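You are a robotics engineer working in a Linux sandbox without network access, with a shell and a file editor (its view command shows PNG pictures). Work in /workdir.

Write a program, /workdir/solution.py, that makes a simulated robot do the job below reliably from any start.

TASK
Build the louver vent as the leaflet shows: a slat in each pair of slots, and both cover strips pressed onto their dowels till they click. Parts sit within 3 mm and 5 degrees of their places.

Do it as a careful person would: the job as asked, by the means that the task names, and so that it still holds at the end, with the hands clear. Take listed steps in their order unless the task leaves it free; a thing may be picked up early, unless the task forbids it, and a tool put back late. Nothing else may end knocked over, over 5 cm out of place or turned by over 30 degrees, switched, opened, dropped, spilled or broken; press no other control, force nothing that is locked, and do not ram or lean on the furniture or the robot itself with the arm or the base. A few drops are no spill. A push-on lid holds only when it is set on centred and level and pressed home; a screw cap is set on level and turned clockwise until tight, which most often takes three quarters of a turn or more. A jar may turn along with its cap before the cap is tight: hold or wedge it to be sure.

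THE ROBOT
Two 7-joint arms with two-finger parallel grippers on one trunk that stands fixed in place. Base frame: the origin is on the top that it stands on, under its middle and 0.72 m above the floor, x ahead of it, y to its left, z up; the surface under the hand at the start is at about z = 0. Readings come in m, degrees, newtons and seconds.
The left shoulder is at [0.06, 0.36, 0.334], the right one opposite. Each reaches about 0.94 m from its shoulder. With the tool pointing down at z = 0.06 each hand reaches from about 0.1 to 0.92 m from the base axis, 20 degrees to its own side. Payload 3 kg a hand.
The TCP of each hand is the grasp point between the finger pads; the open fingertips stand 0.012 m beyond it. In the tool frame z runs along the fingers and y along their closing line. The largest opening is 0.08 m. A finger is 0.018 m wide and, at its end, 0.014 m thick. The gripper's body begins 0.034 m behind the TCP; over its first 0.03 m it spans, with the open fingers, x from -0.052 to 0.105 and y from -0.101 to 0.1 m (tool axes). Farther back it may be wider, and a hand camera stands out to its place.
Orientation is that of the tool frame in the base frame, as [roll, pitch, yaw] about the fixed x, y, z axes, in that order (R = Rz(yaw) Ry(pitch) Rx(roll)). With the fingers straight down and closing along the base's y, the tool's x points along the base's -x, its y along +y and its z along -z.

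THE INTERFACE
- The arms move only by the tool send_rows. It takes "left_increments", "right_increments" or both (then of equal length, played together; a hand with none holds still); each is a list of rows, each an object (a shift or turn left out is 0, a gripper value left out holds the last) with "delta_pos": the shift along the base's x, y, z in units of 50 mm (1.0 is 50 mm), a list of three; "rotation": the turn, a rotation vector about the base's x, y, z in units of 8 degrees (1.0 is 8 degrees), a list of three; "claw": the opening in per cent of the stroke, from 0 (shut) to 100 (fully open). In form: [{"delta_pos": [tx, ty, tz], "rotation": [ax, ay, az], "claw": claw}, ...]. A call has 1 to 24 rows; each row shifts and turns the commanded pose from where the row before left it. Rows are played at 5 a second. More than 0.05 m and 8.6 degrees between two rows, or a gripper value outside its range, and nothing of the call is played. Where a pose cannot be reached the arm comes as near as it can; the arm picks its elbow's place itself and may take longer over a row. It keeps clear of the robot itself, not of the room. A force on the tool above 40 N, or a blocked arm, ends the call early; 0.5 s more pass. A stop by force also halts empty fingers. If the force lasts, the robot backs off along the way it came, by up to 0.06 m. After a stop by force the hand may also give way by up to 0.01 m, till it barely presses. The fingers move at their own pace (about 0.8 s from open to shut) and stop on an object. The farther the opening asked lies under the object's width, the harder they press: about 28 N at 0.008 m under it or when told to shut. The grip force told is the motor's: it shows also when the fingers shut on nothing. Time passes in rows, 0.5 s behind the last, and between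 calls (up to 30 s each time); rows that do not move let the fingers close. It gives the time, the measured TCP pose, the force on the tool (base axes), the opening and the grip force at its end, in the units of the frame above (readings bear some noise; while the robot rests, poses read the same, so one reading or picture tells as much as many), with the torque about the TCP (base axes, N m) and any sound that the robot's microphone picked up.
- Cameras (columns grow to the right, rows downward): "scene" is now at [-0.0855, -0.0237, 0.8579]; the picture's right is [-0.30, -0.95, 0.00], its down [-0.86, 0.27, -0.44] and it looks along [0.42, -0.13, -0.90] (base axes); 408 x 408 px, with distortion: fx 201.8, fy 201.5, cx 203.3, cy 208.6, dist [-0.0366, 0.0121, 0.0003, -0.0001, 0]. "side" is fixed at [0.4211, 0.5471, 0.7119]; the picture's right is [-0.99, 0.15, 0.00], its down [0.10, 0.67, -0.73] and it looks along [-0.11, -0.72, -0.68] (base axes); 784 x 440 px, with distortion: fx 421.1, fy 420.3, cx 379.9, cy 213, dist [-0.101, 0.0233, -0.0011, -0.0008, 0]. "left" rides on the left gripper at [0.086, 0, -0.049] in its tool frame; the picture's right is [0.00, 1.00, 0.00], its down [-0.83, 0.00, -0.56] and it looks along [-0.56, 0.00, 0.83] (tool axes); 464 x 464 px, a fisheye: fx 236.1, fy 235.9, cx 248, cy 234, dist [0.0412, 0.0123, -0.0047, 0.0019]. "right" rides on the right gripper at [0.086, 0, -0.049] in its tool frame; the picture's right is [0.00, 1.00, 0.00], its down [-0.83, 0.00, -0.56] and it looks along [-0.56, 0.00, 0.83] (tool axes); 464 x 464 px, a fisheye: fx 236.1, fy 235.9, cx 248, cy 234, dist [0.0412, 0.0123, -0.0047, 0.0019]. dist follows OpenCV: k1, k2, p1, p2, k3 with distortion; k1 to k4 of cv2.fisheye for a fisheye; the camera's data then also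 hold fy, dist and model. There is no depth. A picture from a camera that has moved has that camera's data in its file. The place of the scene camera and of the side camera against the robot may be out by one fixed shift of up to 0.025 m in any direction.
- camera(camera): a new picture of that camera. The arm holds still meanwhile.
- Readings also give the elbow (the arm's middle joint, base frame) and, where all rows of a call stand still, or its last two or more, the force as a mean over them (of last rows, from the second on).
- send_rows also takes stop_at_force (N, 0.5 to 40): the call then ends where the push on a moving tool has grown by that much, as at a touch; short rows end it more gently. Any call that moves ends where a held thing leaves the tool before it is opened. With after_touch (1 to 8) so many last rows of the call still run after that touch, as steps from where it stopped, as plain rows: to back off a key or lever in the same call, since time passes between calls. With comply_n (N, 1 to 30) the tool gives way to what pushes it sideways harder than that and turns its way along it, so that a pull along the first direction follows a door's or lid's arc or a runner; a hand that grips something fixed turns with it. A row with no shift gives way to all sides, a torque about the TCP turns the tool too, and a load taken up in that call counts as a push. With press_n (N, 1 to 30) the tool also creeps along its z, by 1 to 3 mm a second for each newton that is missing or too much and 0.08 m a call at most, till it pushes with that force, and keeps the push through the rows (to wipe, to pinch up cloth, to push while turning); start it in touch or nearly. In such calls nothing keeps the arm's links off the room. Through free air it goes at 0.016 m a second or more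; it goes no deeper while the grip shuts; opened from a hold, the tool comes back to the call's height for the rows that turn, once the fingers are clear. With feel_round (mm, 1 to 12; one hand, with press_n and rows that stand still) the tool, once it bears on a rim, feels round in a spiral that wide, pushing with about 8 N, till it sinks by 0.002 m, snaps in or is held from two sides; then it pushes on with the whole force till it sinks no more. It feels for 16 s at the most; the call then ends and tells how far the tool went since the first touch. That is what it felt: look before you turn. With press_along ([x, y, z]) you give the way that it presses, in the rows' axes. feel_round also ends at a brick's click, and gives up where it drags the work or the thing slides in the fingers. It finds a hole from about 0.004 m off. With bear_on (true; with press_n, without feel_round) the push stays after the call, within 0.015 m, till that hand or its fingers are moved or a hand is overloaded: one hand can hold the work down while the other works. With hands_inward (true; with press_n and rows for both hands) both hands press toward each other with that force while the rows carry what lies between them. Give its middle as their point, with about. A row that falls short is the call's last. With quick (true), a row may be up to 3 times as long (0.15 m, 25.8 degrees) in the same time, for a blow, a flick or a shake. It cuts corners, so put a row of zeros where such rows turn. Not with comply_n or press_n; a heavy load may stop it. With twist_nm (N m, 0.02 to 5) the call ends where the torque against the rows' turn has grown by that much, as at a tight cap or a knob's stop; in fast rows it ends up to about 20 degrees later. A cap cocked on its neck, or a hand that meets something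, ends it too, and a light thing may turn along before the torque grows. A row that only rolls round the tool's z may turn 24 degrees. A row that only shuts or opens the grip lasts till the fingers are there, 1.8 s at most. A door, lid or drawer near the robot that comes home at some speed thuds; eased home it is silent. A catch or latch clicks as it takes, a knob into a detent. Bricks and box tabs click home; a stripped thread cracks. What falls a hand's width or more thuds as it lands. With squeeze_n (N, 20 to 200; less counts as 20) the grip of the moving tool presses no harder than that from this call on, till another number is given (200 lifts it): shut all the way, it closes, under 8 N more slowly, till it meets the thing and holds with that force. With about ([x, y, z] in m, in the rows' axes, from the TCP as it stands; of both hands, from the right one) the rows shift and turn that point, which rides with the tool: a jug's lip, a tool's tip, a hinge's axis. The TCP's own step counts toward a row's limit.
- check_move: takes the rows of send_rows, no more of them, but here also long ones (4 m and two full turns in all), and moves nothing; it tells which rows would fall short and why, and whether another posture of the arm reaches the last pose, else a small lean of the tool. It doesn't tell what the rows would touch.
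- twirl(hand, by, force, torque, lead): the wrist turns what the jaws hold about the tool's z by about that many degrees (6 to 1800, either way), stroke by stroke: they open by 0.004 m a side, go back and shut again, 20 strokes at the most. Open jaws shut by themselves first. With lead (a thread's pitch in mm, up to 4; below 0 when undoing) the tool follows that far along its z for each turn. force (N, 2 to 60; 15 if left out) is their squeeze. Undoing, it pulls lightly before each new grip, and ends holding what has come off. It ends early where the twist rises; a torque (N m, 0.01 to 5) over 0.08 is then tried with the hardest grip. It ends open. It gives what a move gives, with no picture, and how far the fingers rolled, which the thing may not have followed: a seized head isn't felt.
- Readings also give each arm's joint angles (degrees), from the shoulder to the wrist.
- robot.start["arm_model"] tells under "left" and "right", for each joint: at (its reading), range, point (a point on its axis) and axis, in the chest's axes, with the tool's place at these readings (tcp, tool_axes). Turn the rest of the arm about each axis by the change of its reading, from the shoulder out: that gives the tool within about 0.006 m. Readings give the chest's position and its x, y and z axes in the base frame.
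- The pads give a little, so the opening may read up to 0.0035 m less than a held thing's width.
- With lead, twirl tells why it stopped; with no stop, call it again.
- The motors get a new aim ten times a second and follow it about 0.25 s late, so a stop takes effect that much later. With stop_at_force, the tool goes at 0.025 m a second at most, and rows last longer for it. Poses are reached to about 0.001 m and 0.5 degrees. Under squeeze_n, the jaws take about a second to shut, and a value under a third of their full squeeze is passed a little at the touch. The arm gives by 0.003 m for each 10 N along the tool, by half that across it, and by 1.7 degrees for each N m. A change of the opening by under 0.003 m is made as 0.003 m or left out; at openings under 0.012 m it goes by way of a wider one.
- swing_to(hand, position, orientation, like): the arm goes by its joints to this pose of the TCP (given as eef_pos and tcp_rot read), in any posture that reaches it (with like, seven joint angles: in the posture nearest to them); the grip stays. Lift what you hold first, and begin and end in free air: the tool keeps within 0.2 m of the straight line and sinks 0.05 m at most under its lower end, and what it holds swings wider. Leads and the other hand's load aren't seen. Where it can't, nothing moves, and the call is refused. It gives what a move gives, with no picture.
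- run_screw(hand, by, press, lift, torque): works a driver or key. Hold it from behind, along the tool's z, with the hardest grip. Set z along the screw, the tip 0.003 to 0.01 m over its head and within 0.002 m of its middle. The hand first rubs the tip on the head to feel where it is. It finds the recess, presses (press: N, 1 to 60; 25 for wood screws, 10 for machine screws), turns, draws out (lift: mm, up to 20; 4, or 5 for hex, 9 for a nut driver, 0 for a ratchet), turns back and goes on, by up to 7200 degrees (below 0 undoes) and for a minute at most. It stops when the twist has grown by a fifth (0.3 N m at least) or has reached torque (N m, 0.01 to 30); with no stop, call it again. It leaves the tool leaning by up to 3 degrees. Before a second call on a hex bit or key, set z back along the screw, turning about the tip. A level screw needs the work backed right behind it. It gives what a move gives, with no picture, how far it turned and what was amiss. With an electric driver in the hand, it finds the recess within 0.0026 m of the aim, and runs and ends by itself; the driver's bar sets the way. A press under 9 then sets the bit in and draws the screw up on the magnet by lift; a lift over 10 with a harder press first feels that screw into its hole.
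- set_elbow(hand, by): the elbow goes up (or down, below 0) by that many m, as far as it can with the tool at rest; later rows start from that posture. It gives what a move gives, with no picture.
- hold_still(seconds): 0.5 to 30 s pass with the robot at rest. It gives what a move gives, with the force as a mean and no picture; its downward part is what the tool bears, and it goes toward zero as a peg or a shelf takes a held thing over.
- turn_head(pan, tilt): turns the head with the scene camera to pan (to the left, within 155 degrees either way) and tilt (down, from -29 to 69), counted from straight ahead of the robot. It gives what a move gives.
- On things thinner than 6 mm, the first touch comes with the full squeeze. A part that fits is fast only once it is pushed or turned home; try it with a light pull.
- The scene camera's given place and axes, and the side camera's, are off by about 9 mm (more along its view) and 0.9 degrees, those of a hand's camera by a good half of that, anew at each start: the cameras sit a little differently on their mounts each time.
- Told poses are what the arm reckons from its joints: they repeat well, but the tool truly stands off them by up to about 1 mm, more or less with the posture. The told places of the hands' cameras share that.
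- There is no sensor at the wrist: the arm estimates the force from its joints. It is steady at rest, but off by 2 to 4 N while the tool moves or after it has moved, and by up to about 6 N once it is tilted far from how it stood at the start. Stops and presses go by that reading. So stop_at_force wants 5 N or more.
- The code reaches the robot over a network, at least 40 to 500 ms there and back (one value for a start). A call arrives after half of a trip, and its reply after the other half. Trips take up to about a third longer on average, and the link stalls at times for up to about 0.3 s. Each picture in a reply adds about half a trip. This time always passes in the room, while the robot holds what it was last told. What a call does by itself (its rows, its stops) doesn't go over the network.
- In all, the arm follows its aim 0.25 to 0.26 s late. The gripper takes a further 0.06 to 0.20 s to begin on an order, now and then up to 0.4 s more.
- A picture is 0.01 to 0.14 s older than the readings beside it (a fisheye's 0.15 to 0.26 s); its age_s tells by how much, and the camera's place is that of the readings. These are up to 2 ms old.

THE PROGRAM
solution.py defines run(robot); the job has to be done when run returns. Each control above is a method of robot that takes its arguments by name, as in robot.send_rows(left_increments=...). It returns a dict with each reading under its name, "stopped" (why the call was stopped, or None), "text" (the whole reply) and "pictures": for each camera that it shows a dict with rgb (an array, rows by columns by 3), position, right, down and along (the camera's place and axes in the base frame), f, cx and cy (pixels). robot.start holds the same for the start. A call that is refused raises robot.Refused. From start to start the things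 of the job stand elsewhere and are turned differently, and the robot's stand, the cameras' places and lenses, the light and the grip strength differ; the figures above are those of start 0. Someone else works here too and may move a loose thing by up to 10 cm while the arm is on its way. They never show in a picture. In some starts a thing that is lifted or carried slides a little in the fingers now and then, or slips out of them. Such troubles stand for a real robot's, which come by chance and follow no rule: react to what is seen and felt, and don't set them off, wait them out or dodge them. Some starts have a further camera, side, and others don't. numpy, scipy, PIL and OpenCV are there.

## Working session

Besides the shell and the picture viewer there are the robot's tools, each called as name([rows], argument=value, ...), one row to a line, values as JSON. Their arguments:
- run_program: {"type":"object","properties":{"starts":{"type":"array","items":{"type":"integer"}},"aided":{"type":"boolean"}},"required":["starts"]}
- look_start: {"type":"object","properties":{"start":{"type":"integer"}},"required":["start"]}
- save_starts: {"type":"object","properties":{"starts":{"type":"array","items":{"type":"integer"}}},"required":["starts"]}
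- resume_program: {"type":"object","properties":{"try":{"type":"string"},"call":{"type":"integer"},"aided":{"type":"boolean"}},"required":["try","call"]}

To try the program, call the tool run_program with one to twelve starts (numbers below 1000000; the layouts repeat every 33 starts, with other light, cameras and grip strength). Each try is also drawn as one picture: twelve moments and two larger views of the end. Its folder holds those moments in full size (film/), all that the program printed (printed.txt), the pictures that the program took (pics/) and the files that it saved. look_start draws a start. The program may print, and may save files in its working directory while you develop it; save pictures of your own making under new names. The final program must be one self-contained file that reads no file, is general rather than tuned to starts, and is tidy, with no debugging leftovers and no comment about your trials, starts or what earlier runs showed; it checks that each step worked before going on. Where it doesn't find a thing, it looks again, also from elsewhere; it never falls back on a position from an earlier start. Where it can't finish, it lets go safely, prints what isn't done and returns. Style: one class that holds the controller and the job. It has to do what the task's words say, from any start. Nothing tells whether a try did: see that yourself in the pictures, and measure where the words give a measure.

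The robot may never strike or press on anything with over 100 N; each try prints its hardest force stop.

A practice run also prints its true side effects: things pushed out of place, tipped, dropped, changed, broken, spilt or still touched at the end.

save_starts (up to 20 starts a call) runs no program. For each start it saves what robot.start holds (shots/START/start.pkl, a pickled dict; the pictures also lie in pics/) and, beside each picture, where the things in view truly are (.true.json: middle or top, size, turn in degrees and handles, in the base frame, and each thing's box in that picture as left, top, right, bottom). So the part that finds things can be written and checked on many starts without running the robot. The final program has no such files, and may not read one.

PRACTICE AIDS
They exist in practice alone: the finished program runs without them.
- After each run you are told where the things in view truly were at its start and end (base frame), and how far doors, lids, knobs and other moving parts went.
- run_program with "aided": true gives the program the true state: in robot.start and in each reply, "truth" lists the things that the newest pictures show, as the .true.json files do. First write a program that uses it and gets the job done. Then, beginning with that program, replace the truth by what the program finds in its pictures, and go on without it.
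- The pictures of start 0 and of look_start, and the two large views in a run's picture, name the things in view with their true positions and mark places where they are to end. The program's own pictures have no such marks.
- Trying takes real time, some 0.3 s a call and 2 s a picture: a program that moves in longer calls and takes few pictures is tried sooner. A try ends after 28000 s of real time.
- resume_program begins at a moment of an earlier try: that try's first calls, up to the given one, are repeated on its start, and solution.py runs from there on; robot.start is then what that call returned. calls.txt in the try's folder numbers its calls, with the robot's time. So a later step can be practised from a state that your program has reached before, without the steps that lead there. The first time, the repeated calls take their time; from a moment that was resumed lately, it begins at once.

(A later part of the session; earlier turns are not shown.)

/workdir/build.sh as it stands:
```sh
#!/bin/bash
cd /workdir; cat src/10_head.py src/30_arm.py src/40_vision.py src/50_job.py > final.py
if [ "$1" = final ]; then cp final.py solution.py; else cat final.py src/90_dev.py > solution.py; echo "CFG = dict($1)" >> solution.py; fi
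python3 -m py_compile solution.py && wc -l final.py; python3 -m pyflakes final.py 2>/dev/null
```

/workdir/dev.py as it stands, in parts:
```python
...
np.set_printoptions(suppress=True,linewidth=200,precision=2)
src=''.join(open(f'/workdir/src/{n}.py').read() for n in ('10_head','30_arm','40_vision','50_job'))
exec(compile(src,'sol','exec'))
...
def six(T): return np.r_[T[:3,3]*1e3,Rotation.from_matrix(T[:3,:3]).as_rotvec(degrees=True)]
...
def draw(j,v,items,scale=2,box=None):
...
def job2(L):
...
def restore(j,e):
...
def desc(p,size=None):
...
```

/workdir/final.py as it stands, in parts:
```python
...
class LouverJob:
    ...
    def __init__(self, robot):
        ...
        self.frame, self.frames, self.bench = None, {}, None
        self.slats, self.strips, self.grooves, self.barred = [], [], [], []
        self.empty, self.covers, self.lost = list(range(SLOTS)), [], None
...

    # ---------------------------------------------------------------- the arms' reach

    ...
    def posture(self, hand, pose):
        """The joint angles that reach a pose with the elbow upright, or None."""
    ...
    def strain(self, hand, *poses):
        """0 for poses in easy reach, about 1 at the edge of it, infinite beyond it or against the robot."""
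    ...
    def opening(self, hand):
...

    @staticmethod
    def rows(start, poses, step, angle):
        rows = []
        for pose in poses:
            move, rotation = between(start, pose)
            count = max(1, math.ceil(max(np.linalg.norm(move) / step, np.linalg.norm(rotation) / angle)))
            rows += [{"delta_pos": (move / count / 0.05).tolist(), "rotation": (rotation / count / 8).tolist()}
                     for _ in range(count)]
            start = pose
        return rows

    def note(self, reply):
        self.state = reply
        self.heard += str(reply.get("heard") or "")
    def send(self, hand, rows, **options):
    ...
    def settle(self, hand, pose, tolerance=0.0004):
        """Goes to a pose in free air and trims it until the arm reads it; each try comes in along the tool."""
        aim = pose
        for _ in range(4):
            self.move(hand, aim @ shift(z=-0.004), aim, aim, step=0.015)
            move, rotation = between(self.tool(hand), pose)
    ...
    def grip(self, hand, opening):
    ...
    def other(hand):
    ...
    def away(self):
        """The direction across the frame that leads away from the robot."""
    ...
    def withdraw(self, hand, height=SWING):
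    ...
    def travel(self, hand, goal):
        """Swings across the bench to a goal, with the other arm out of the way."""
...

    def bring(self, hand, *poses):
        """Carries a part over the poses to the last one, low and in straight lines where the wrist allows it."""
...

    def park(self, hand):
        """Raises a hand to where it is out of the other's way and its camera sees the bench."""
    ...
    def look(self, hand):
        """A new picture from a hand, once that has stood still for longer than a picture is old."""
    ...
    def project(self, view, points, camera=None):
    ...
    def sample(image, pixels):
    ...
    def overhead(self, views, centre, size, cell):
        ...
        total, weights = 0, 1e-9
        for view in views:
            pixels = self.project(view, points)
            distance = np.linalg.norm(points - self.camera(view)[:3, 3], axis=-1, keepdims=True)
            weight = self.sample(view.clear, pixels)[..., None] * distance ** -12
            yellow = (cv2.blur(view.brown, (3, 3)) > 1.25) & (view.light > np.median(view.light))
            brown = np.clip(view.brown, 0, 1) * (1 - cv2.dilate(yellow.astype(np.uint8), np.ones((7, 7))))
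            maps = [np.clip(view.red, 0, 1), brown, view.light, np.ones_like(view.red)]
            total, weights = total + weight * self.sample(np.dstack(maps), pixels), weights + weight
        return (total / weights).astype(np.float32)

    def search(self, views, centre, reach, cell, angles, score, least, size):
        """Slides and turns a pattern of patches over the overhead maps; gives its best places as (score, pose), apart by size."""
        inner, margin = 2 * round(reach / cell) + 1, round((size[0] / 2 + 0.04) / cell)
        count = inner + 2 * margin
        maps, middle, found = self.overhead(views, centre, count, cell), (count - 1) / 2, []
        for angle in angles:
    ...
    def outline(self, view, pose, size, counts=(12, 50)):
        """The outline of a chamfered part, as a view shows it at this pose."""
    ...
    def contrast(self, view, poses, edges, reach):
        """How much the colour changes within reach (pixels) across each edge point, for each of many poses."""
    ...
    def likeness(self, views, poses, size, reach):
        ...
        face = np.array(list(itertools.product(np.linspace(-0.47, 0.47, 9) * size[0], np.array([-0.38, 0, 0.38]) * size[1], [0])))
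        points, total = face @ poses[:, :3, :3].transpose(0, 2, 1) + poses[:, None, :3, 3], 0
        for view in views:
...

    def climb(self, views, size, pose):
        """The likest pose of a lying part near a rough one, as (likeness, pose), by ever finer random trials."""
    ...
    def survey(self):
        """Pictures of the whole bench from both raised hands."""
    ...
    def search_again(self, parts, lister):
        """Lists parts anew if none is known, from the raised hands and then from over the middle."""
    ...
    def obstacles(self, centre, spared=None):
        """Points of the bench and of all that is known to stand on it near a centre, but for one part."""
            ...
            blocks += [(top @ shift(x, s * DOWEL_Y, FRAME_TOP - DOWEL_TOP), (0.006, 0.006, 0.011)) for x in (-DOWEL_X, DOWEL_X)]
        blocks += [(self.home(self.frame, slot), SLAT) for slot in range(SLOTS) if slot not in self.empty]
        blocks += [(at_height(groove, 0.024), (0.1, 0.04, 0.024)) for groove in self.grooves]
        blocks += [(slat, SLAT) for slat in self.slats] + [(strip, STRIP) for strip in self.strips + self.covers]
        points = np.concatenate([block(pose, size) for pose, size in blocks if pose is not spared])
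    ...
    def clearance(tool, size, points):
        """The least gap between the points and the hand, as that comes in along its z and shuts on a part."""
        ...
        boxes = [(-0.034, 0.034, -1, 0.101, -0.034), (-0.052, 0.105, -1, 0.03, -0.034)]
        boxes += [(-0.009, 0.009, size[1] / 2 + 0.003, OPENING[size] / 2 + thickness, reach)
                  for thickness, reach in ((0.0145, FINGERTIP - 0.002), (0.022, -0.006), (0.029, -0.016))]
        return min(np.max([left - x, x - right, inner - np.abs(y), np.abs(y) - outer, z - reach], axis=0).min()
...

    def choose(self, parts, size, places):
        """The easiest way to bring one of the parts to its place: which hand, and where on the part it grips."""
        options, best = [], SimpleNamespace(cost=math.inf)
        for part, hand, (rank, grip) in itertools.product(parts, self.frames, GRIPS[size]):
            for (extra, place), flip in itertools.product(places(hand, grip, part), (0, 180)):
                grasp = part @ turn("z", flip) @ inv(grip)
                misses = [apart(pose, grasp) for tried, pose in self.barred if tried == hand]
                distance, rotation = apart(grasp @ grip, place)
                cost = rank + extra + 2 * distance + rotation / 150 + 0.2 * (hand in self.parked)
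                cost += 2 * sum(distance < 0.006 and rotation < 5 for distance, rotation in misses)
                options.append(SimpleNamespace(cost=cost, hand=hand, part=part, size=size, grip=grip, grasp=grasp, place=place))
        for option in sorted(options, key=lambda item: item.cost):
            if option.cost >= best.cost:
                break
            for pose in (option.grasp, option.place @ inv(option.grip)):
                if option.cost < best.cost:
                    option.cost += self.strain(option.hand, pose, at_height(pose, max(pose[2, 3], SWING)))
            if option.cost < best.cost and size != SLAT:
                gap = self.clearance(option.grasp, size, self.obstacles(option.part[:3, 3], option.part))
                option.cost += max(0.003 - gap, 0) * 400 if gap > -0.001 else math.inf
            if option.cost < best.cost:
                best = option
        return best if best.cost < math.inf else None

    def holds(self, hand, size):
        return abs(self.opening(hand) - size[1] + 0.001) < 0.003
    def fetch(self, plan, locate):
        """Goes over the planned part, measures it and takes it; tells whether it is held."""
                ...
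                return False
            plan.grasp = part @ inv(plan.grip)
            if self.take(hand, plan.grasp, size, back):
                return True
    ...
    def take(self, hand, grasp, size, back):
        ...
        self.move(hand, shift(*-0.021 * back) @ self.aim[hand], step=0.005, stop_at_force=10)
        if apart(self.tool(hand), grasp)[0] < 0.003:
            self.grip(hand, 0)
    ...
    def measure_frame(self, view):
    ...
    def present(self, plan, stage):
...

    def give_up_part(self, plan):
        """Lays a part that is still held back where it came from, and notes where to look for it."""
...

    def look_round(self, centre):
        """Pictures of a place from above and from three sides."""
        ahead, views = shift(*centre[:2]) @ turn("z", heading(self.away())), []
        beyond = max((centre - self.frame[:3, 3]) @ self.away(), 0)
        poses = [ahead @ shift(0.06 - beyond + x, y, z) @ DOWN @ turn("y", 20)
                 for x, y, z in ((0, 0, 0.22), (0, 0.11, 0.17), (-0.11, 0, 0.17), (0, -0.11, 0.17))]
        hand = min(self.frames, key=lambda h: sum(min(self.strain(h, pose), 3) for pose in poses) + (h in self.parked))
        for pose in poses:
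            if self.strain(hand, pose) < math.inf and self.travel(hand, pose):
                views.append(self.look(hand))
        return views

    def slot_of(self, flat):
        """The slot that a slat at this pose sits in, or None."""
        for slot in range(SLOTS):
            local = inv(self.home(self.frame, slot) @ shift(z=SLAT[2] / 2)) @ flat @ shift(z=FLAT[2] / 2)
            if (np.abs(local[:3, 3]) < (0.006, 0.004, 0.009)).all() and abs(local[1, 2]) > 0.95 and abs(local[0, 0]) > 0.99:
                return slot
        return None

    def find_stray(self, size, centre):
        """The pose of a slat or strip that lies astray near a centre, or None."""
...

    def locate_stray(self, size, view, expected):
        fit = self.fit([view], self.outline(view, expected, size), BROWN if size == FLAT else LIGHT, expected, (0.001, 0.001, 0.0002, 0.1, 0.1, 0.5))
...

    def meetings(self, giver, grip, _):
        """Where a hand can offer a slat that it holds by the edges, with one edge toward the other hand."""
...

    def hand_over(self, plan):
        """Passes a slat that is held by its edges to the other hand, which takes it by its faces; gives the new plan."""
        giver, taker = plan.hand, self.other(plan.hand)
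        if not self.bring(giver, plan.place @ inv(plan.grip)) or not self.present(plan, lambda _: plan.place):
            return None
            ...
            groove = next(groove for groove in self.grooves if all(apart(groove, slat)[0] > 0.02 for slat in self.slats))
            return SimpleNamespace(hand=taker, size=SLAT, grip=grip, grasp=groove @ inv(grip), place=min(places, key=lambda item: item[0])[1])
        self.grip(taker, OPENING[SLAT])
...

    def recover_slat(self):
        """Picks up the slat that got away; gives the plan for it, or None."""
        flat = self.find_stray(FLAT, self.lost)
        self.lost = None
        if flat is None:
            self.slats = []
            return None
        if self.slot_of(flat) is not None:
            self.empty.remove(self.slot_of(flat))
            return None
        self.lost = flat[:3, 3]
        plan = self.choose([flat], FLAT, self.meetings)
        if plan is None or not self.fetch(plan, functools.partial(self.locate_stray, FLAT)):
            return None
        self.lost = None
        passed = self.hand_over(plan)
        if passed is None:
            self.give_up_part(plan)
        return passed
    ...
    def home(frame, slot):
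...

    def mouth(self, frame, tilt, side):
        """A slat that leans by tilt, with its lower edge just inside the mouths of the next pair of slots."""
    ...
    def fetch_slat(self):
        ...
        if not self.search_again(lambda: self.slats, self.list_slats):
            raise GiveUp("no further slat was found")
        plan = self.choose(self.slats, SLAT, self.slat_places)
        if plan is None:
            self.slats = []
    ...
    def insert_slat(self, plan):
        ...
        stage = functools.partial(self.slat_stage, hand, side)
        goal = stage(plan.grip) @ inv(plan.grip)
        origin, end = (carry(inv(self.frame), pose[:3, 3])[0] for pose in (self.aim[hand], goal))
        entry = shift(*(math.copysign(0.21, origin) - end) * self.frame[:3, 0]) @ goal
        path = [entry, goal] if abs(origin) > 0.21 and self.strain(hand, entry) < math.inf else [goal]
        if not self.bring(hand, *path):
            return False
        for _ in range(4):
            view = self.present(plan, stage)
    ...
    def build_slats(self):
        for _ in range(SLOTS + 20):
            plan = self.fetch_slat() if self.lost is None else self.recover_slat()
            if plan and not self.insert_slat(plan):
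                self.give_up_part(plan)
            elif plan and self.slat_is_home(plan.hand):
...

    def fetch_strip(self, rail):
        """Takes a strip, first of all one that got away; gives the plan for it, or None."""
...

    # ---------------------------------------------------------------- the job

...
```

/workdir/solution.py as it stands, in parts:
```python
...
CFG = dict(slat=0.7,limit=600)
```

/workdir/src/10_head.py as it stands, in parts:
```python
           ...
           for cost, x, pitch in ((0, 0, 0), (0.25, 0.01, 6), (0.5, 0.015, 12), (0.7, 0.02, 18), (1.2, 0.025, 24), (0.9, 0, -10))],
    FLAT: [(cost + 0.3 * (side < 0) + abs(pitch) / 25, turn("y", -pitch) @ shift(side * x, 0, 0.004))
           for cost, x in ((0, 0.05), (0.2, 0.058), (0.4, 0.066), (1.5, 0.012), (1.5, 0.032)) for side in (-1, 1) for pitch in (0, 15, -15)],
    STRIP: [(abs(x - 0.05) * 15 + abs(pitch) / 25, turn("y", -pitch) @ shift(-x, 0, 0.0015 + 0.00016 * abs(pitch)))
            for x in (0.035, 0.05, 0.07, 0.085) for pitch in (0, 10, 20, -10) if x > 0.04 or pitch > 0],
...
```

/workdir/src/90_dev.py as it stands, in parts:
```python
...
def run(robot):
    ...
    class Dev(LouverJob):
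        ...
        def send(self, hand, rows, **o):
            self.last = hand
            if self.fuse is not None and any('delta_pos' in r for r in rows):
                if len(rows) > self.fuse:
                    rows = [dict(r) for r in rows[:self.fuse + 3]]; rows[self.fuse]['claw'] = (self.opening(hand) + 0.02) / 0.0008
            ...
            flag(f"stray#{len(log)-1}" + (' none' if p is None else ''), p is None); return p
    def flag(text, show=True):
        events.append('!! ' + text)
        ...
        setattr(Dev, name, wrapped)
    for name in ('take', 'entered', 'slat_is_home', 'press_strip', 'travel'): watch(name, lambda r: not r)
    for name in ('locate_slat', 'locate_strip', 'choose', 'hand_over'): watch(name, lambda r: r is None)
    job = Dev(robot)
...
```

```bash
cd /workdir && cat > ed.py <<'E'
def sub(f,a,b):
    s=open(f).read()
    if s.count(a)!=1: print('!! SUB FAILED',f,s.count(a),a[:70]); return
    open(f,'w').write(s.replace(a,b))
def cut(f,a,b,new):
    s=open(f).read()
    if s.count(a)!=1 or b not in s[s.index(a):]: print('!! CUT FAILED',f,s.count(a),a[:70]); return
    i=s.index(a); k=s.index(b,i); open(f,'w').write(s[:i]+new+s[k:])
H,A,V,J,D=['/workdir/src/'+n+'.py' for n in ('10_head','30_arm','40_vision','50_job','90_dev')]
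E
python3 - <<'E'
from ed import *
sub(A,'''self.slats, self.strips, self.grooves, self.barred = [], [], [], []''','''self.slats, self.strips, self.grooves, self.barred, self.searched = [], [], [], [], []''')
cut(A,'    def bring(self','    def park(self','''    def sweep(self, hand, grip, goal):
        """Takes a held part straight to a goal; it turns about its own middle, the way round that the wrist can follow."""
        start, joints = self.aim[hand] @ grip, self.posture(hand, goal @ inv(grip))
        if joints is None:
            return False
        change, yaw = joints - self.state[hand + "_joint angles"], heading(goal[:, 0]) - heading(start[:, 0])
        yaw += 360 * round((self.arm[hand].axes[0, 2] * (change[0] - change[6]) - yaw) / 360)
        move, tilt = between(start, stepped(goal, 0, (0, 0, -yaw)))
        shares = np.linspace(0, 1, 2 + int(abs(yaw) / 21))[1:]
        return self.move(hand, *(stepped(stepped(start, t * move, t * tilt), 0, (0, 0, t * yaw)) @ inv(grip) for t in shares))

    def bring(self, plan, *places):
        """Carries the held part low over the places and down to the last one; tells whether it got there."""
        hand, tool = plan.hand, inv(plan.grip)
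        self.park(self.other(hand))
        if not self.withdraw(hand, CARRY):
            return False
        if all(self.sweep(hand, plan.grip, raised(place, max(CARRY - (place @ tool)[2, 3], 0))) for place in places):
            return apart(self.aim[hand], places[-1] @ tool)[0] < 0.001 or self.move(hand, places[-1] @ tool)
        return plan.size != STRIP and self.opening(hand) > 0.003 and self.travel(hand, places[-1] @ tool)

    def bear(self, hand, rows, force, **options):
        """Pushes down with a force through the rows."""
        self.send(hand, rows, press_n=force, press_along=[0, 0, -1], **options)
        self.aim[hand] = self.tool(hand)

    def lift_off(self, hand):
        """Takes the push away and lifts the hand clear."""
        for _ in range(2):
            self.move(hand, raised(self.aim[hand], 0.025), step=0.007)
            self.aim[hand] = self.tool(hand)
            if not self.state["stopped"]:
                break

''')
sub(J,'''        boxes += [(-0.009, 0.009, size[1] / 2 + 0.003, OPENING[size] / 2 + thickness, reach)
                  for thickness, reach in ((0.0145, FINGERTIP - 0.002),''','''        boxes += [(-0.009, 0.009, 0.58 * size[1], OPENING[size] / 2 + thickness, reach)
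                  for thickness, reach in ((0.0145, FINGERTIP - 0.005),''')
sub(J,'''            plan.grasp = part @ inv(plan.grip)
            if self.take''','''            plan.grasp, plan.rest = part @ inv(plan.grip), part if size == SLAT else self.shelf(size, plan.place)
            if self.take''')
sub(J,'''        if apart(self.tool(hand), grasp)[0] < 0.003:''','''        if apart(self.tool(hand), grasp)[0] < 0.0055:''')
cut(J,'    def give_up_part(self','    # ------','''    def shelf(self, size, like):
        """Where a strip or a flat slat can be laid down on the frame, headed about like a given pose."""
        place = shift(*-0.0875 * (size == FLAT) * self.away()) @ raised(self.frame, FRAME_TOP + size[2])
        return place @ turn("z", 180 * (like[:3, 0] @ place[:3, 0] > 0)) @ DOWN

    def lay_down(self, plan):
        """Lays a part that is still held down to be taken anew, and notes where to look for it."""
        hand = plan.hand
        if self.opening(hand) > 0.003:
            self.bring(plan, raised(plan.rest, 0.025))
        if self.opening(hand) > 0.003:
            self.move(hand, at_height(self.aim[hand], FINGERTIP), step=0.004, stop_at_force=7)
            self.grip(hand, OPENING[plan.size])
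        self.lost = (self.tool(hand) @ plan.grip)[:3, 3]

''')
cut(J,'    def look_round(self','    def slot_of(self','''    def look_round(self, centre):
        """Pictures of a place from above and from three sides."""
        ahead, views = shift(*centre[:2]) @ turn("z", heading(self.away())), []
        beyond = max((centre - self.frame[:3, 3]) @ self.away(), 0)
        poses = [ahead @ shift(0.06 - beyond + x, y, z) @ DOWN @ turn("y", 20)
                 for x, y, z in ((0, 0, 0.22), (0, 0.11, 0.16), (-0.09, 0, 0.16), (0, -0.11, 0.16))]
        hand = min(self.frames, key=lambda h: sum(min(self.strain(h, pose), 3) for pose in poses) + (h in self.parked))
        self.withdraw(hand)
        self.grip(hand, 0.08)
        for pose in poses:
            if self.strain(hand, pose) < math.inf and self.travel(hand, pose):
                views.append(self.look(hand))
        return views

''')
cut(J,'    def find_stray(self','    def locate_stray(self','''    def accounted_for(self, size, pose):
        """Whether a part at this pose is one that stands in its stand or is in its place already."""
        if size == STRIP:
            return any(apart(pose, strip)[0] < 0.015 for strip in self.covers + self.strips)
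        middle = carry(pose, (0, 0, FLAT[2] / 2))
        standing = any((np.abs(carry(inv(slat), middle) - (0, 0, 0.02)) < (0.04, 0.009, 0.02)).all() for slat in self.slats)
        return standing and abs(pose[2, 2]) < 0.5 or self.slot_of(pose) not in (None, *self.empty)

    def find_stray(self, size, centre):
        """The pose of a slat or strip that lies astray near a centre, or None."""
        views, score = self.look_round(centre), functools.partial(self.lying_score, size)
        seeds = [place @ DOWN for z in (0.008, 0.028, 0.048) if len(views) > 1
                 for _, place in self.search(views[:1], (*centre[:2], z), 0.17, 0.002, range(0, 180, 3), score, 0.1, (0.85 * size[0], 0.008))[:5]]
        if size == FLAT and len(views) > 1:
            seeds += [self.home(self.frame, slot) @ shift(0, SLAT[1] / 2, SLAT[2] / 2) @ turn("x", 90) for slot in self.empty]
        for likeness, pose in sorted((self.climb(views, size, seed) for seed in seeds), key=lambda item: -item[0]):
            if likeness > 0.25 and not self.accounted_for(size, pose):
                return pose
        self.searched.append(centre)
        return None

    def suspect_place(self, size):
        """The likeliest place on the whole bench for a missing part, among those not searched yet."""
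        score = functools.partial(self.lying_score, size)
        for _, place in self.search(self.survey(), (0.35, 0, 0.02), 0.7, 0.005, range(0, 180, 5), score, 0.05, (0.1, 0.1)):
            centre = place[:3, 3]
            in_front = (centre - self.frame[:3, 3]) @ self.away() < 0.16 and cv2.pointPolygonTest(self.bench, tuple(centre[:2]), False) > 0
            if in_front and all(np.linalg.norm((centre - other)[:2]) > 0.06 for other in self.searched):
                return centre
        raise GiveUp("a part is missing")

    def drag(self, size, pose):
        """Draws a part that the fingers cannot get round into the open, under the shut fingertips; gives its new place."""
        spot = shift(*pose[:3, 3]) @ turn("z", heading(pose[:, 0])) @ DOWN
        points = self.obstacles(pose[:3, 3])
        points = points[points[:, 2] > 0.003]

        def crowding(way):
            local = [np.abs(carry(inv(shift(*share * way) @ spot), points)[:, :2]) for share in (0.3, 0.6, 1)]
            return sum((near < (size[0] / 2 + 0.003, size[1] / 2 + 0.02)).all(axis=1).sum() for near in local)

        way = min((carry(turn("z", angle), 0.045 * spot[:3, 1]) for angle in range(0, 360, 30)), key=crowding)
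        plan = self.choose([spot], SPOT, lambda *_: [(0, shift(*way) @ spot @ turn("z", flip)) for flip in (0, 180)])
        if plan is None:
            return None
        self.grip(plan.hand, 0)
        if self.travel(plan.hand, raised(plan.grasp, 0.02)):
            self.move(plan.hand, raised(plan.grasp, -0.01), step=0.003, stop_at_force=6)
            self.bear(plan.hand, self.rows(spot, [shift(*way) @ spot], 0.004, 1), 6)
            self.lift_off(plan.hand)
        return pose[:3, 3] + way

''')
cut(J,'    def meetings(self','    def hand_over(self','''    def flat_places(self, hand, grip, flat):
        """Where a flat slat goes: held by an end, to meet the other hand with one edge; else onto the frame, for a new grip."""
        if abs(grip[0, 3]) < 0.04:
            return [(0, self.shelf(FLAT, flat @ turn("z", flip))) for flip in (0, 180)]
        lean = turn("x", -45 * np.sign(self.arm[hand].shoulder[1]))
        return [(0, shift(0.32, 0, 0.16) @ lean @ turn("z", flip) @ DOWN) for flip in (0, 180)]

''')
sub(J,'''        if not self.bring(giver, plan.place @ inv(plan.grip)) or not self.present(plan, lambda _: plan.place):''','''        if abs(plan.grip[0, 3]) < 0.04 or not self.bring(plan, plan.place) or not self.present(plan, lambda _: plan.place):''')
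sub(J,'''grip=grip, grasp=groove @ inv(grip), place''','''grip=grip, rest=groove, place''')
cut(J,'    def recover_slat(self','    # ------','''    def recover_slat(self):
        """Picks up the slat that got away, or brings it nearer to that; gives the plan for it, or None."""
        flat, self.lost = self.find_stray(FLAT, self.lost), None
        if flat is None:
            self.slats = []
        elif self.slot_of(flat) is not None:
            self.empty.remove(self.slot_of(flat))
        elif (plan := self.choose([flat], FLAT, self.flat_places)) is None:
            self.lost = self.drag(FLAT, flat)
        elif not self.fetch(plan, functools.partial(self.locate_stray, FLAT)):
            self.lost = flat[:3, 3]
        elif passed := self.hand_over(plan):
            return passed
        else:
            self.lay_down(plan)
        return None

''')
sub(J,'''            raise GiveUp("no further slat was found")
        plan = self.choose(self.slats, SLAT, self.slat_places)
        if plan is None:''','''            self.lost = self.suspect_place(FLAT)
        elif (plan := self.choose(self.slats, SLAT, self.slat_places)) is None:''')
cut(J,'        goal = stage(plan.grip) @ inv(plan.grip)','        for _ in range(4):\n            view = self.present(plan, stage)','''        goal = stage(plan.grip)
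        origin, end = (carry(inv(self.frame), pose[:3, 3])[0] for pose in (self.aim[hand], goal))
        entry = shift(*(math.copysign(0.21, origin) - end) * self.frame[:3, 0]) @ goal
        path = [entry, goal] if abs(origin) > 0.21 and self.strain(hand, entry @ inv(plan.grip)) < math.inf else [goal]
        if not self.bring(plan, *path):
            return False
''')
sub(J,'''        for _ in range(SLOTS + 20):''','''        for _ in range(SLOTS + 30):''')
sub(J,'''            if plan and not self.insert_slat(plan):
                self.give_up_part(plan)''','''            if plan and not self.insert_slat(plan):
                self.lay_down(plan)''')
cut(J,'    def fetch_strip(self','    # ---------------------------------------------------------------- the job','''    def strip_places(self, rail, *_):
        return [(0, self.seat(self.frame, rail, flip)) for flip in (0, 180)]

    def fetch_strip(self, rail):
        """Takes a strip from the bench; gives the plan for it, or None."""
        if not self.search_again(lambda: self.strips, self.list_strips):
            self.lost = self.suspect_place(STRIP)
        elif (plan := self.choose(self.strips, STRIP, functools.partial(self.strip_places, rail))) is None:
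            self.lost = self.drag(STRIP, self.strips.pop(0))
        elif self.fetch(plan, self.locate_strip):
            self.strips = [strip for strip in self.strips if strip is not plan.part]
            return plan
        return None

    def recover_strip(self, rail):
        """Picks up the strip that got away, or brings it nearer to that; gives the plan for it, or None."""
        strip, self.lost = self.find_stray(STRIP, self.lost), None
        if strip is None:
            self.strips = []
        elif (plan := self.choose([strip], STRIP, functools.partial(self.strip_places, rail))) is None:
            self.lost = self.drag(STRIP, strip)
        elif not self.fetch(plan, functools.partial(self.locate_stray, STRIP)):
            self.lost = strip[:3, 3]
        else:
            return plan
        return None

    def set_strip(self, plan, rail):
        """Lowers the held strip over both dowels, feeling for them if need be, and lets it go; gives its seat, or None."""
        hand, flip = plan.hand, 180 * (plan.place[:3, 0] @ self.frame[:3, 0] > 0)
        stage = shift(*-0.052 * rail * self.frame[:3, 1]) @ raised(plan.place, 0.022)
        for _ in range(3):
            view = self.bring(plan, stage) and self.present(plan, lambda _: stage)
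            if not view:
                break
            seat = self.seat(self.measure_frame(view), rail, flip)
            tool = seat @ inv(plan.grip)
            self.move(hand, raised(tool, 0.022), step=0.015)
            self.settle(hand, raised(tool, 0.015), 0.0003)
            if self.holds(hand, STRIP):
                self.move(hand, raised(self.aim[hand], -0.0155), step=0.003, stop_at_force=10)
            for _ in range(2):
                if self.holds(hand, STRIP) and self.tool(hand)[2, 3] > tool[2, 3] + 0.003:
                    self.bear(hand, [{}] * 5, 8, feel_round=3)
            if not self.holds(hand, STRIP):
                break
            if self.tool(hand)[2, 3] < tool[2, 3] + 0.003:
                self.grip(hand, OPENING[STRIP])
                self.lift_off(hand)
                return seat
            self.lift_off(hand)
        return None

    def press_strip(self, hand, seat):
        """Presses a strip down with shut fingertips until it clicks."""
        self.grip(hand, 0)
        self.heard = ""
        for along in (0, 0.1, -0.1, 0):
            touch = seat @ shift(along, 0, -FINGERTIP)
            self.move(hand, raised(touch, 0.015), raised(touch, 0.002), step=0.02)
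            self.bear(hand, [{}] * 16, 29)
            self.lift_off(hand)
            if "snap" in self.heard or "click" in self.heard:
                return True
        self.lost = seat[:3, 3]
        return False

    def build_strips(self):
        far = round(self.away() @ self.frame[:3, 1])
        for rail in (far, -far):
            for _ in range(10):
                plan = self.fetch_strip(rail) if self.lost is None else self.recover_strip(rail)
                seat = plan and self.set_strip(plan, rail)
                if plan and seat is None:
                    self.lay_down(plan)
                elif plan and self.press_strip(plan.hand, seat):
                    self.covers.append(seat)
                    break
            else:
                raise GiveUp("a cover strip would not go on")

''')
cut(V,'        for view in views:\n            steps = np.minimum(self.contrast','    def climb','''        for view in views:
            edges, pixels = self.outline(view, poses[0], size, (4, 12)), self.project(view, points)
            in_sight = self.sample(view.clear, self.project(view, carry(poses[0], edges[:, 0]))[None]).reshape(-1, 4).all(axis=1)
            if in_sight.sum() < 5:
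                continue
            steps = np.minimum(self.contrast(view, poses, edges, reach), 0.6).reshape(len(poses), -1, 4).mean(axis=2)[:, in_sight]
            tones = self.sample(view.tone, pixels[:, self.sample(view.clear, pixels[:1])[0] > 0])
            uneven = np.linalg.norm((tones - np.median(tones, axis=1, keepdims=True)) * (1, 1, 0.5), axis=2)
            red, brown = tones[..., 0] / 0.5, tones[..., 1] / 0.7
            off_colour = np.maximum(red - 0.3, 0) + np.maximum(0.5 - brown if size == FLAT else brown - 0.35, 0)
            scores.append(steps.mean(axis=1) + 0.5 * steps.min(axis=1) - (uneven + off_colour).mean(axis=1))
        sunk = np.minimum(points[..., 2].min(axis=1) - size[2] / 2, 0)
        return sum(scores) / max(len(scores), 2) + 50 * sunk

''')
sub(V,"points, total = face @ poses[:, :3, :3].transpose(0, 2, 1) + poses[:, None, :3, 3], 0","points, scores = face @ poses[:, :3, :3].transpose(0, 2, 1) + poses[:, None, :3, 3], []")
sub(D,"            self.last = hand\n            if self.fuse","            self.last = hand\n            if self.state['clock'] > CFG.get('limit', 1500): CFG['limit'] = 1e9; raise GiveUp('time')\n            if self.fuse")
sub(D,"'choose', 'hand_over')","'hand_over', 'drag')")
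sub(D,"'press_strip', 'travel')","'press_strip', 'travel', 'sweep')")
sub(D,"    def flag(text","""        def drag(self, size, pose): flag('drag'); return super().drag(size, pose)
    def flag(text""")
E
./build.sh 'slat=0.7,limit=600'; grep -n give_up src/*.py
cat > strays.py <<'E'
# re-run the stray search offline on logged look_round views
from dev import *
def episodes(run):
    L=load(run); j=job2(L)
    for i,e in enumerate(L):
        if 'stray' in e:
            k=i
            while L[k-1]['tag']=='look_round' and 'stray' not in L[k-1]: k-=1
            restore(j,e); yield j,L,i,[V(j,x) for x in L[k:i+1]]
def stray_truth(L,i,size,p):
    name='louver slat' if size==FLAT else 'cover strip'
    T=[t for e in L[max(i-3,0):i+1] for t in e['truth'] or [] if t['name']==name] if L[i]['truth'] else []
    if not T: return 'no truth'
    t=min(T[::-1],key=lambda t:np.linalg.norm(np.array(t['centre'])-p))
    return f"{np.round(np.array(t['centre'])*1e3).astype(int).tolist()} yaw{t['yaw']} tilt{t['tilt']} z{np.round(np.array(t['foot_top_z'])*1e3).astype(int).tolist()}"
if __name__=='__main__':
    for run in sys.argv[2:]:
        for n,(j,L,i,vs) in enumerate(episodes(run)):
            if n>=int(sys.argv[1]): break
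            size,centre,p0=L[i]['stray']; j.look_round=lambda c:vs
            res=[]; cl=j.climb
            j.climb=lambda *a:(res.append(cl(*a)),res[-1])[1]
            t=time.time(); p=j.find_stray(size,centre); del j.climb
            print(run,i,len(vs),'%.1fs'%(time.time()-t),'ran:',p0 is not None and desc(p0,size))
            res.sort(key=lambda r:-r[0]); shown=[]
            for s,q in res:
                if len(shown)<3 and all(apart(q,o)[0]>0.01 for o in shown):
                    shown.append(q); print('   %.2f'%s,'*' if q is p else 'a' if j.accounted_for(size,q) else ' ',desc(q,size),'|',stray_truth(L,i,size,q[:3,3]))
            if p is not None:
                plan=j.choose([p],size,j.flat_places if size==FLAT else functools.partial(j.strip_places,1))
                print('   plan',plan and (plan.hand,round(plan.cost,2),six(plan.grip)))
E
python3 strays.py 1 020_start3 020_start1 017_start3 018_start13
```

```text
1229 final.py
020_start3 14 4 5.3s ran: [443.0,-182.7,10.0] yaw-0.1 pitch-0.2 roll-26.4
   0.80 * [443.3,-182.8,10.0] yaw0.2 pitch0.5 roll-26.2 | [443, -183, 10] yaw-90.0 tilt64 z[-1, 22]
   0.42 a [456.9,-286.6,39.4] yaw0.9 pitch-2.1 roll87.9 | [458, -293, 31] yaw-90.0 tilt0 z[12, 51]
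   0.31 a [454.8,-253.0,28.4] yaw-0.5 pitch1.2 roll88.2 | [459, -253, 31] yaw-90.0 tilt0 z[12, 51]
   plan None
020_start1 23 4 4.5s ran: [441.8,1.6,30.2] yaw14.5 pitch12.9 roll-37.4
   0.52 * [442.3,1.5,30.6] yaw14.7 pitch13.9 roll-38.6 | [443, 3, 32] yaw-91.0 tilt50 z[-1, 65]
   0.31   [445.9,-44.7,15.9] yaw-0.9 pitch2.8 roll-43.4 | [445, -42, 20] yaw-90.0 tilt45 z[4, 36]
   0.26   [440.3,-40.7,24.4] yaw-1.1 pitch0.9 roll-9.0 | [445, -42, 20] yaw-90.0 tilt45 z[4, 36]
   plan None
018_start13 62 4 4.1s ran: [65.5,-121.0,7.5] yaw-11.3 pitch-1.7 roll8.6
   0.47 * [63.5,-120.9,7.7] yaw-11.1 pitch-0.8 roll-12.1 | [62, -120, 6] yaw169.0 tilt180 z[0, 12]
   0.31   [35.7,-115.5,5.0] yaw-10.7 pitch-0.1 roll7.7 | [62, -120, 6] yaw169.0 tilt180 z[0, 12]
   0.21   [1.8,-101.3,24.7] yaw-14.7 pitch-7.0 roll-26.6 | [62, -120, 6] yaw169.0 tilt180 z[0, 12]
   plan ('left', np.float64(3.22), array([-83.17,   0.  ,  17.81,   0.  ,  10.  ,   0.  ]))
```

```bash
cd /workdir && cat > sv.py <<'E'
from strays import *
ims=[];lab=[]
for spec in sys.argv[1:]:
    run,n=spec.split(':'); 
    for k,(j,L,i,vs) in enumerate(episodes(run)):
        if k!=int(n) and i!=int(n): continue
        size,centre,p=L[i]['stray']; c=centre if p is None else p[:3,3]
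        for v in vs:
            u,w=np.clip(j.project(v,c).round().astype(int),105,359)
            ims.append(draw(j,v,[] if p is None else [(j.outline(v,p,size,(4,12)),p)],2,(u-100,w-100,u+100,w+100))); lab.append(spec)
        ims+= [ims[-1]*0]*(4-len(vs)); lab+=['']*(4-len(vs)); break
out('a',tile(ims,4,0.85,lab))
E
python3 sv.py 020_start1:0 020_start3:0
```

```text
(no output)
```

View /workdir/v/a.png

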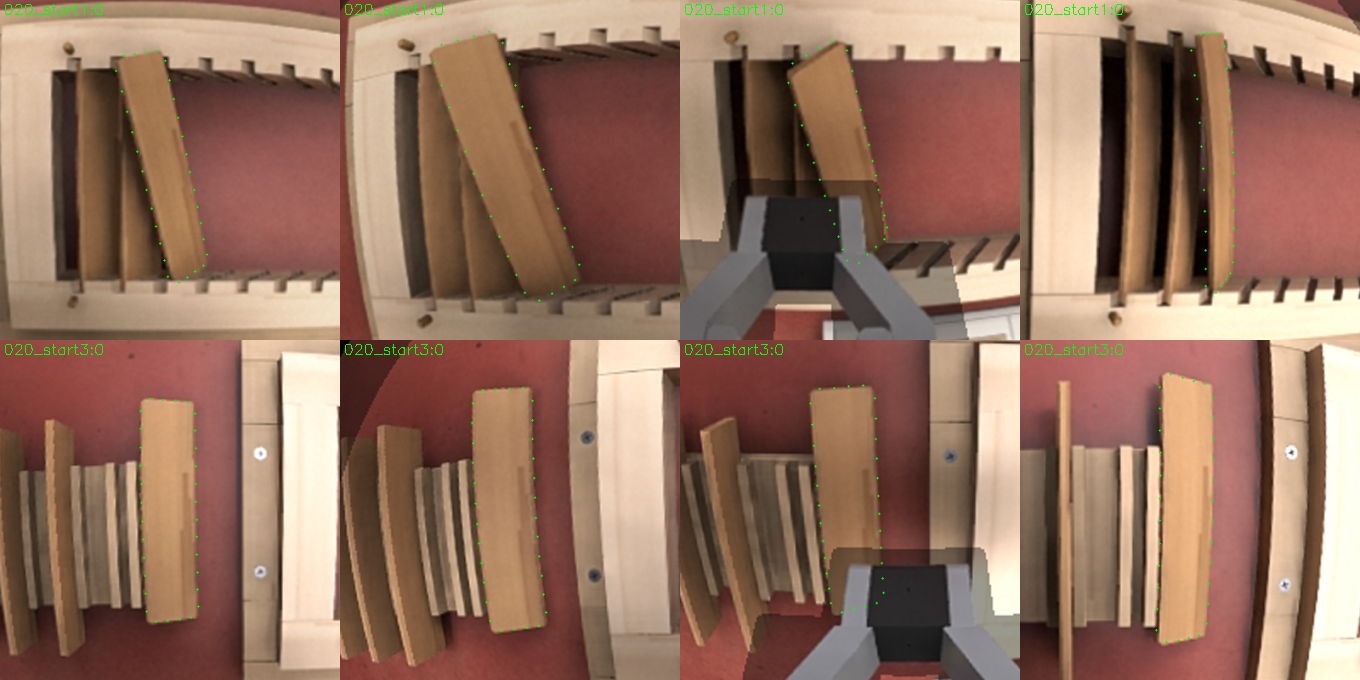

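```bash
cd /workdir && python3 - <<'E'
from ed import *
cut(H,'    FLAT: [(cost + 0.3','    STRIP: [(abs','''    FLAT: [(cost + 0.3 * (side < 0) + abs(pitch) / 25 + abs(roll) / 20,
            turn("y", -pitch) @ shift(side * x, 0, 0.007 - 0.00032 * abs(roll)) @ turn("x", roll) @ shift(z=-FLAT[2] / 2))
           for cost, x in ((0, 0.05), (0.2, 0.058), (0.4, 0.066), (0, 0.012), (0, 0.032))
           for side, pitch, roll in itertools.product((-1, 1), (0, 15, -15), (0, 13, -13, 25, -25))],
''')
sub(J,'''        blocks += [(at_height(groove, 0.024), (0.1, 0.04, 0.024)) for groove in self.grooves]''','''        blocks += [(at_height(groove, z), (0.1, width, z)) for groove in self.grooves for width, z in ((0.04, 0.012), (0.018, 0.024))]''')
cut(J,'    def choose(self','    def holds(self','''    def choose(self, parts, size, places):
        """The easiest way to bring one of the parts to its place: which hand, and where on the part it grips."""
        options, best = [], SimpleNamespace(cost=math.inf)
        for part in parts:
            points = None if size == SLAT else self.obstacles(part[:3, 3], part)
            for (rank, grip), flip in itertools.product(GRIPS[size], (0, 180)):
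                grasp = part @ turn("z", flip) @ inv(grip)
                gap = math.inf if points is None else self.clearance(grasp, size, points)
                for hand in self.frames if gap > -0.001 else ():
                    misses = [apart(pose, grasp) for tried, pose in self.barred if tried == hand]
                    effort = rank + 400 * max(0.003 - gap, 0) + 0.2 * (hand in self.parked)
                    effort += 2 * sum(distance < 0.006 and rotation < 5 for distance, rotation in misses)
                    options += [SimpleNamespace(cost=effort + extra + np.dot(apart(grasp @ grip, place), (2, 1 / 150)),
                                                hand=hand, part=part, size=size, grip=grip, grasp=grasp, place=place)
                                for extra, place in places(hand, grip, part)]
        for option in sorted(options, key=lambda item: item.cost):
            for pose in (option.grasp, option.place @ inv(option.grip)):
                if option.cost < best.cost:
                    option.cost += self.strain(option.hand, pose, at_height(pose, max(pose[2, 3], SWING)))
            if option.cost < best.cost:
                best = option
        return best if best.cost < math.inf else None

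''')
sub(J,'part if size == SLAT else self.shelf(size, plan.place)','part if size == SLAT else self.shelf(size, plan.grip, plan.place)')
cut(J,'    def shelf(self','    def lay_down(self','''    def shelf(self, size, grip, like):
        """Where a strip or a flat slat can be laid down on the frame, headed about like a given pose."""
        place = shift(*-0.0875 * (size == FLAT) * self.away()) @ raised(self.frame, FRAME_TOP + size[2])
        roll = math.degrees(math.atan2(-grip[1, 2], grip[1, 1]))
        return place @ turn("z", 180 * (like[:3, 0] @ place[:3, 0] > 0)) @ DOWN @ turn("x", roll)

''')
cut(J,'    def accounted_for(self','    def find_stray(self','''    def accounted_for(self, size, pose):
        """Whether a part at this pose is one that waits where it is known to or is in its place already."""
        if size == STRIP:
            known, middle, reach = self.covers + self.strips, STRIP[2] / 2, (0.06, 0.012, 0.008)
        else:
            known, middle, reach = self.slats + self.slats_in(), SLAT[2] / 2, (0.04, 0.009, 0.012)
        offsets = [inv(part @ shift(z=middle)) @ pose @ shift(z=size[2] / 2) for part in known]
        return any((np.abs(offset[:3, 3]) < reach).all() and abs(offset[0, 0]) > 0.99 for offset in offsets)

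    @staticmethod
    def levelled(size, pose):
        """A pose that is nearly flat on the bench or on the frame, made exactly so."""
        x, y, z = carry(pose, (0, 0, size[2] / 2))
        for floor in (0, FRAME_TOP):
            if abs(z - floor - size[2] / 2) < 0.003 and pose[2, 2] < -0.97 and abs(pose[2, 0]) < 0.05:
                return shift(x, y, floor + size[2]) @ turn("z", heading(pose[:, 0])) @ turn("x", 180)
        return pose

''')
sub(J,'''            if likeness > 0.25 and not self.accounted_for(size, pose):
                return pose''','''            if likeness > 0.25 and not self.accounted_for(size, pose):
                return self.levelled(size, pose)''')
sub(J,'''        blocks += [(self.home(self.frame, slot), SLAT) for slot in range(SLOTS) if slot not in self.empty]
''','')
sub(J,'''[(slat, SLAT) for slat in self.slats] +''','''[(slat, SLAT) for slat in self.slats + self.slats_in()] +''')
sub(J,'''    def mouth(self, frame''','''    def slats_in(self):
        return [self.home(self.frame, slot) for slot in range(SLOTS) if slot not in self.empty]

    def mouth(self, frame''')
cut(J,'    def slot_of(self','    def accounted_for','''    def slot_of(self, flat):
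        """The empty slot that a slat at this pose has fallen into, or None."""
        for slot in self.empty:
            local = inv(self.home(self.frame, slot) @ shift(z=SLAT[2] / 2)) @ flat @ shift(z=FLAT[2] / 2)
            if (np.abs(local[:3, 3]) < (0.006, 0.004, 0.009)).all() and abs(local[1, 2]) > 0.95 and abs(local[0, 0]) > 0.99:
                return slot
        return None

''')
cut(J,'    def flat_places(self','    def hand_over(self','''    @staticmethod
    def can_offer(grip):
        """Whether a flat slat is held squarely and near an end, which leaves room for the other hand."""
        return abs(grip[0, 3]) > 0.04 and grip[1, 1] > 0.99 and grip[0, 0] > 0.99

    def flat_places(self, hand, grip, flat):
        """Where a flat slat goes: to meet the other hand with one edge, or else onto the frame for a better grip."""
        if not self.can_offer(grip):
            return [(2.5, self.shelf(FLAT, grip, flat @ turn("z", flip))) for flip in (0, 180)]
        lean = turn("x", -45 * np.sign(self.arm[hand].shoulder[1]))
        return [(0, shift(0.32, 0, 0.16) @ lean @ turn("z", flip) @ DOWN) for flip in (0, 180)]

''')
sub(J,'if abs(plan.grip[0, 3]) < 0.04 or not self.bring','if not self.can_offer(plan.grip) or not self.bring')
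E
sed -i "s/'\*' if q is p else 'a'/'a'/" strays.py
./build.sh 'slat=0.7,limit=700'; time python3 strays.py 1 020_start3 020_start1 017_start3 018_start13
```

```text
1248 final.py
020_start3 14 4 5.4s ran: [443.0,-182.7,10.0] yaw-0.1 pitch-0.2 roll-26.4
   0.80   [443.3,-182.8,10.0] yaw0.2 pitch0.5 roll-26.2 | [443, -183, 10] yaw-90.0 tilt64 z[-1, 22]
   0.42 a [456.9,-286.6,39.4] yaw0.9 pitch-2.1 roll87.9 | [458, -293, 31] yaw-90.0 tilt0 z[12, 51]
   0.31 a [454.8,-253.0,28.4] yaw-0.5 pitch1.2 roll88.2 | [459, -253, 31] yaw-90.0 tilt0 z[12, 51]
   plan None
020_start1 23 4 4.3s ran: [441.8,1.6,30.2] yaw14.5 pitch12.9 roll-37.4
   0.52   [442.3,1.5,30.6] yaw14.7 pitch13.9 roll-38.6 | [443, 3, 32] yaw-91.0 tilt50 z[-1, 65]
   0.31 a [445.9,-44.7,15.9] yaw-0.9 pitch2.8 roll-43.4 | [445, -42, 20] yaw-90.0 tilt45 z[4, 36]
   0.26 a [440.3,-40.7,24.4] yaw-1.1 pitch0.9 roll-9.0 | [445, -42, 20] yaw-90.0 tilt45 z[4, 36]
   plan ('left', np.float64(4.55), array([12.  ,  0.67, -0.08, 13.  ,  0.  ,  0.  ]))
018_start13 62 4 3.8s ran: [65.5,-121.0,7.5] yaw-11.3 pitch-1.7 roll8.6
   0.47   [63.5,-120.9,7.7] yaw-11.1 pitch-0.8 roll-12.1 | [62, -120, 6] yaw169.0 tilt180 z[0, 12]
   0.31   [35.7,-115.5,5.0] yaw-10.7 pitch-0.1 roll7.7 | [62, -120, 6] yaw169.0 tilt180 z[0, 12]
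   0.21   [1.8,-101.3,24.7] yaw-14.7 pitch-7.0 roll-26.6 | [62, -120, 6] yaw169.0 tilt180 z[0, 12]
   plan ('left', np.float64(2.07), array([-50. ,   0. ,   1.5,   0. ,   0. ,   0. ]))
real	0m15.412s
user	0m14.962s
sys	0m0.422s
```

```bash
cd /workdir && cat > t3.py <<'E'
from strays import *
for run in ('020_start3',):
    j,L,i,vs=next(episodes(run)); p=L[i]['stray'][2]
    ch=j.choose
    def c(parts,size,places):
        r=ch(parts,size,places); print(r and (r.hand,r.cost,six(r.grip),six(r.grasp),six(r.place))); return None
    j.choose=c
    for k in range(4):
        t=time.time(); j.drag(FLAT,p); 
        p=shift(-0.03,0.003)@j.levelled(FLAT,shift(*p[:2,3],0.006)@turn('z',heading(p[:,0]))@turn('x',180)); print(desc(p)); c([p],FLAT,j.flat_places); print(time.time()-t)
E
python3 t3.py
```

```text
('right', np.float64(0.69), array([ -3.11,   0.  ,  11.59, -11.77, -11.77,  89.44]), array([ 442.95, -181.34,   24.68,  119.18, -119.36,   15.69]), array([ 404.01, -158.78,   12.68,    0.14,  180.  ,    0.  ]))
[412.9,-178.3,3.0] yaw-0.1 pitch0.0 roll0.0
('right', np.float64(6.073232599696158), array([ 54.99,   0.  ,  18.88,   0.  , -15.  ,   0.  ]), array([ 354.95, -178.25,   10.  ,  178.45,   -0.14,   23.49]), array([ 357.73,   70.09,   41.97, -127.26,  127.29,   -0.01]))
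0.2925722599029541
('right', np.float64(0.69), array([ -3.11,   0.  ,  11.59, -11.77, -11.77,  89.44]), array([ 412.95, -178.34,   18.  ,  119.18, -119.36,   15.69]), array([ 374.01, -155.78,    6.  ,    0.14,  180.  ,    0.  ]))
[382.9,-175.3,3.0] yaw-0.1 pitch0.0 roll0.0
None
0.25797200202941895
('right', np.float64(0.8208445177248254), array([ -3.11,   0.  ,  11.59, -11.77, -11.77,  89.44]), array([ 382.95, -175.34,   18.  ,  119.18, -119.36,   15.69]), array([ 337.95, -175.27,    6.  ,    0.14,  180.  ,    0.  ]))
[352.9,-172.3,3.0] yaw-0.1 pitch0.0 roll0.0
('right', np.float64(5.731928925695107), array([ 57.06,   0.  , -11.15,   0.  ,  15.  ,   0.  ]), array([ 294.95, -172.25,   10.  , -178.45,    0.14,   23.49]), array([ 357.73,   70.09,   41.97, -127.26,  127.29,   -0.01]))
0.40383219718933105
('right', np.float64(1.1247978498264806), array([ -3.11,   0.  ,  11.59, -11.77, -11.77,  89.44]), array([ 352.95, -172.34,   18.  ,  119.18, -119.36,   15.69]), array([ 307.95, -172.27,    6.  ,    0.14,  180.  ,    0.  ]))
[322.9,-169.3,3.0] yaw-0.1 pitch0.0 roll0.0
('right', np.float64(5.685421431114364), array([49.33,  0.  , -9.08,  0.  , 15.  ,  0.  ]), array([ 272.95, -169.26,   10.  , -178.45,    0.14,   23.49]), array([ 357.73,   70.09,   41.97, -127.26,  127.29,   -0.01]))
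0.4509148597717285
```

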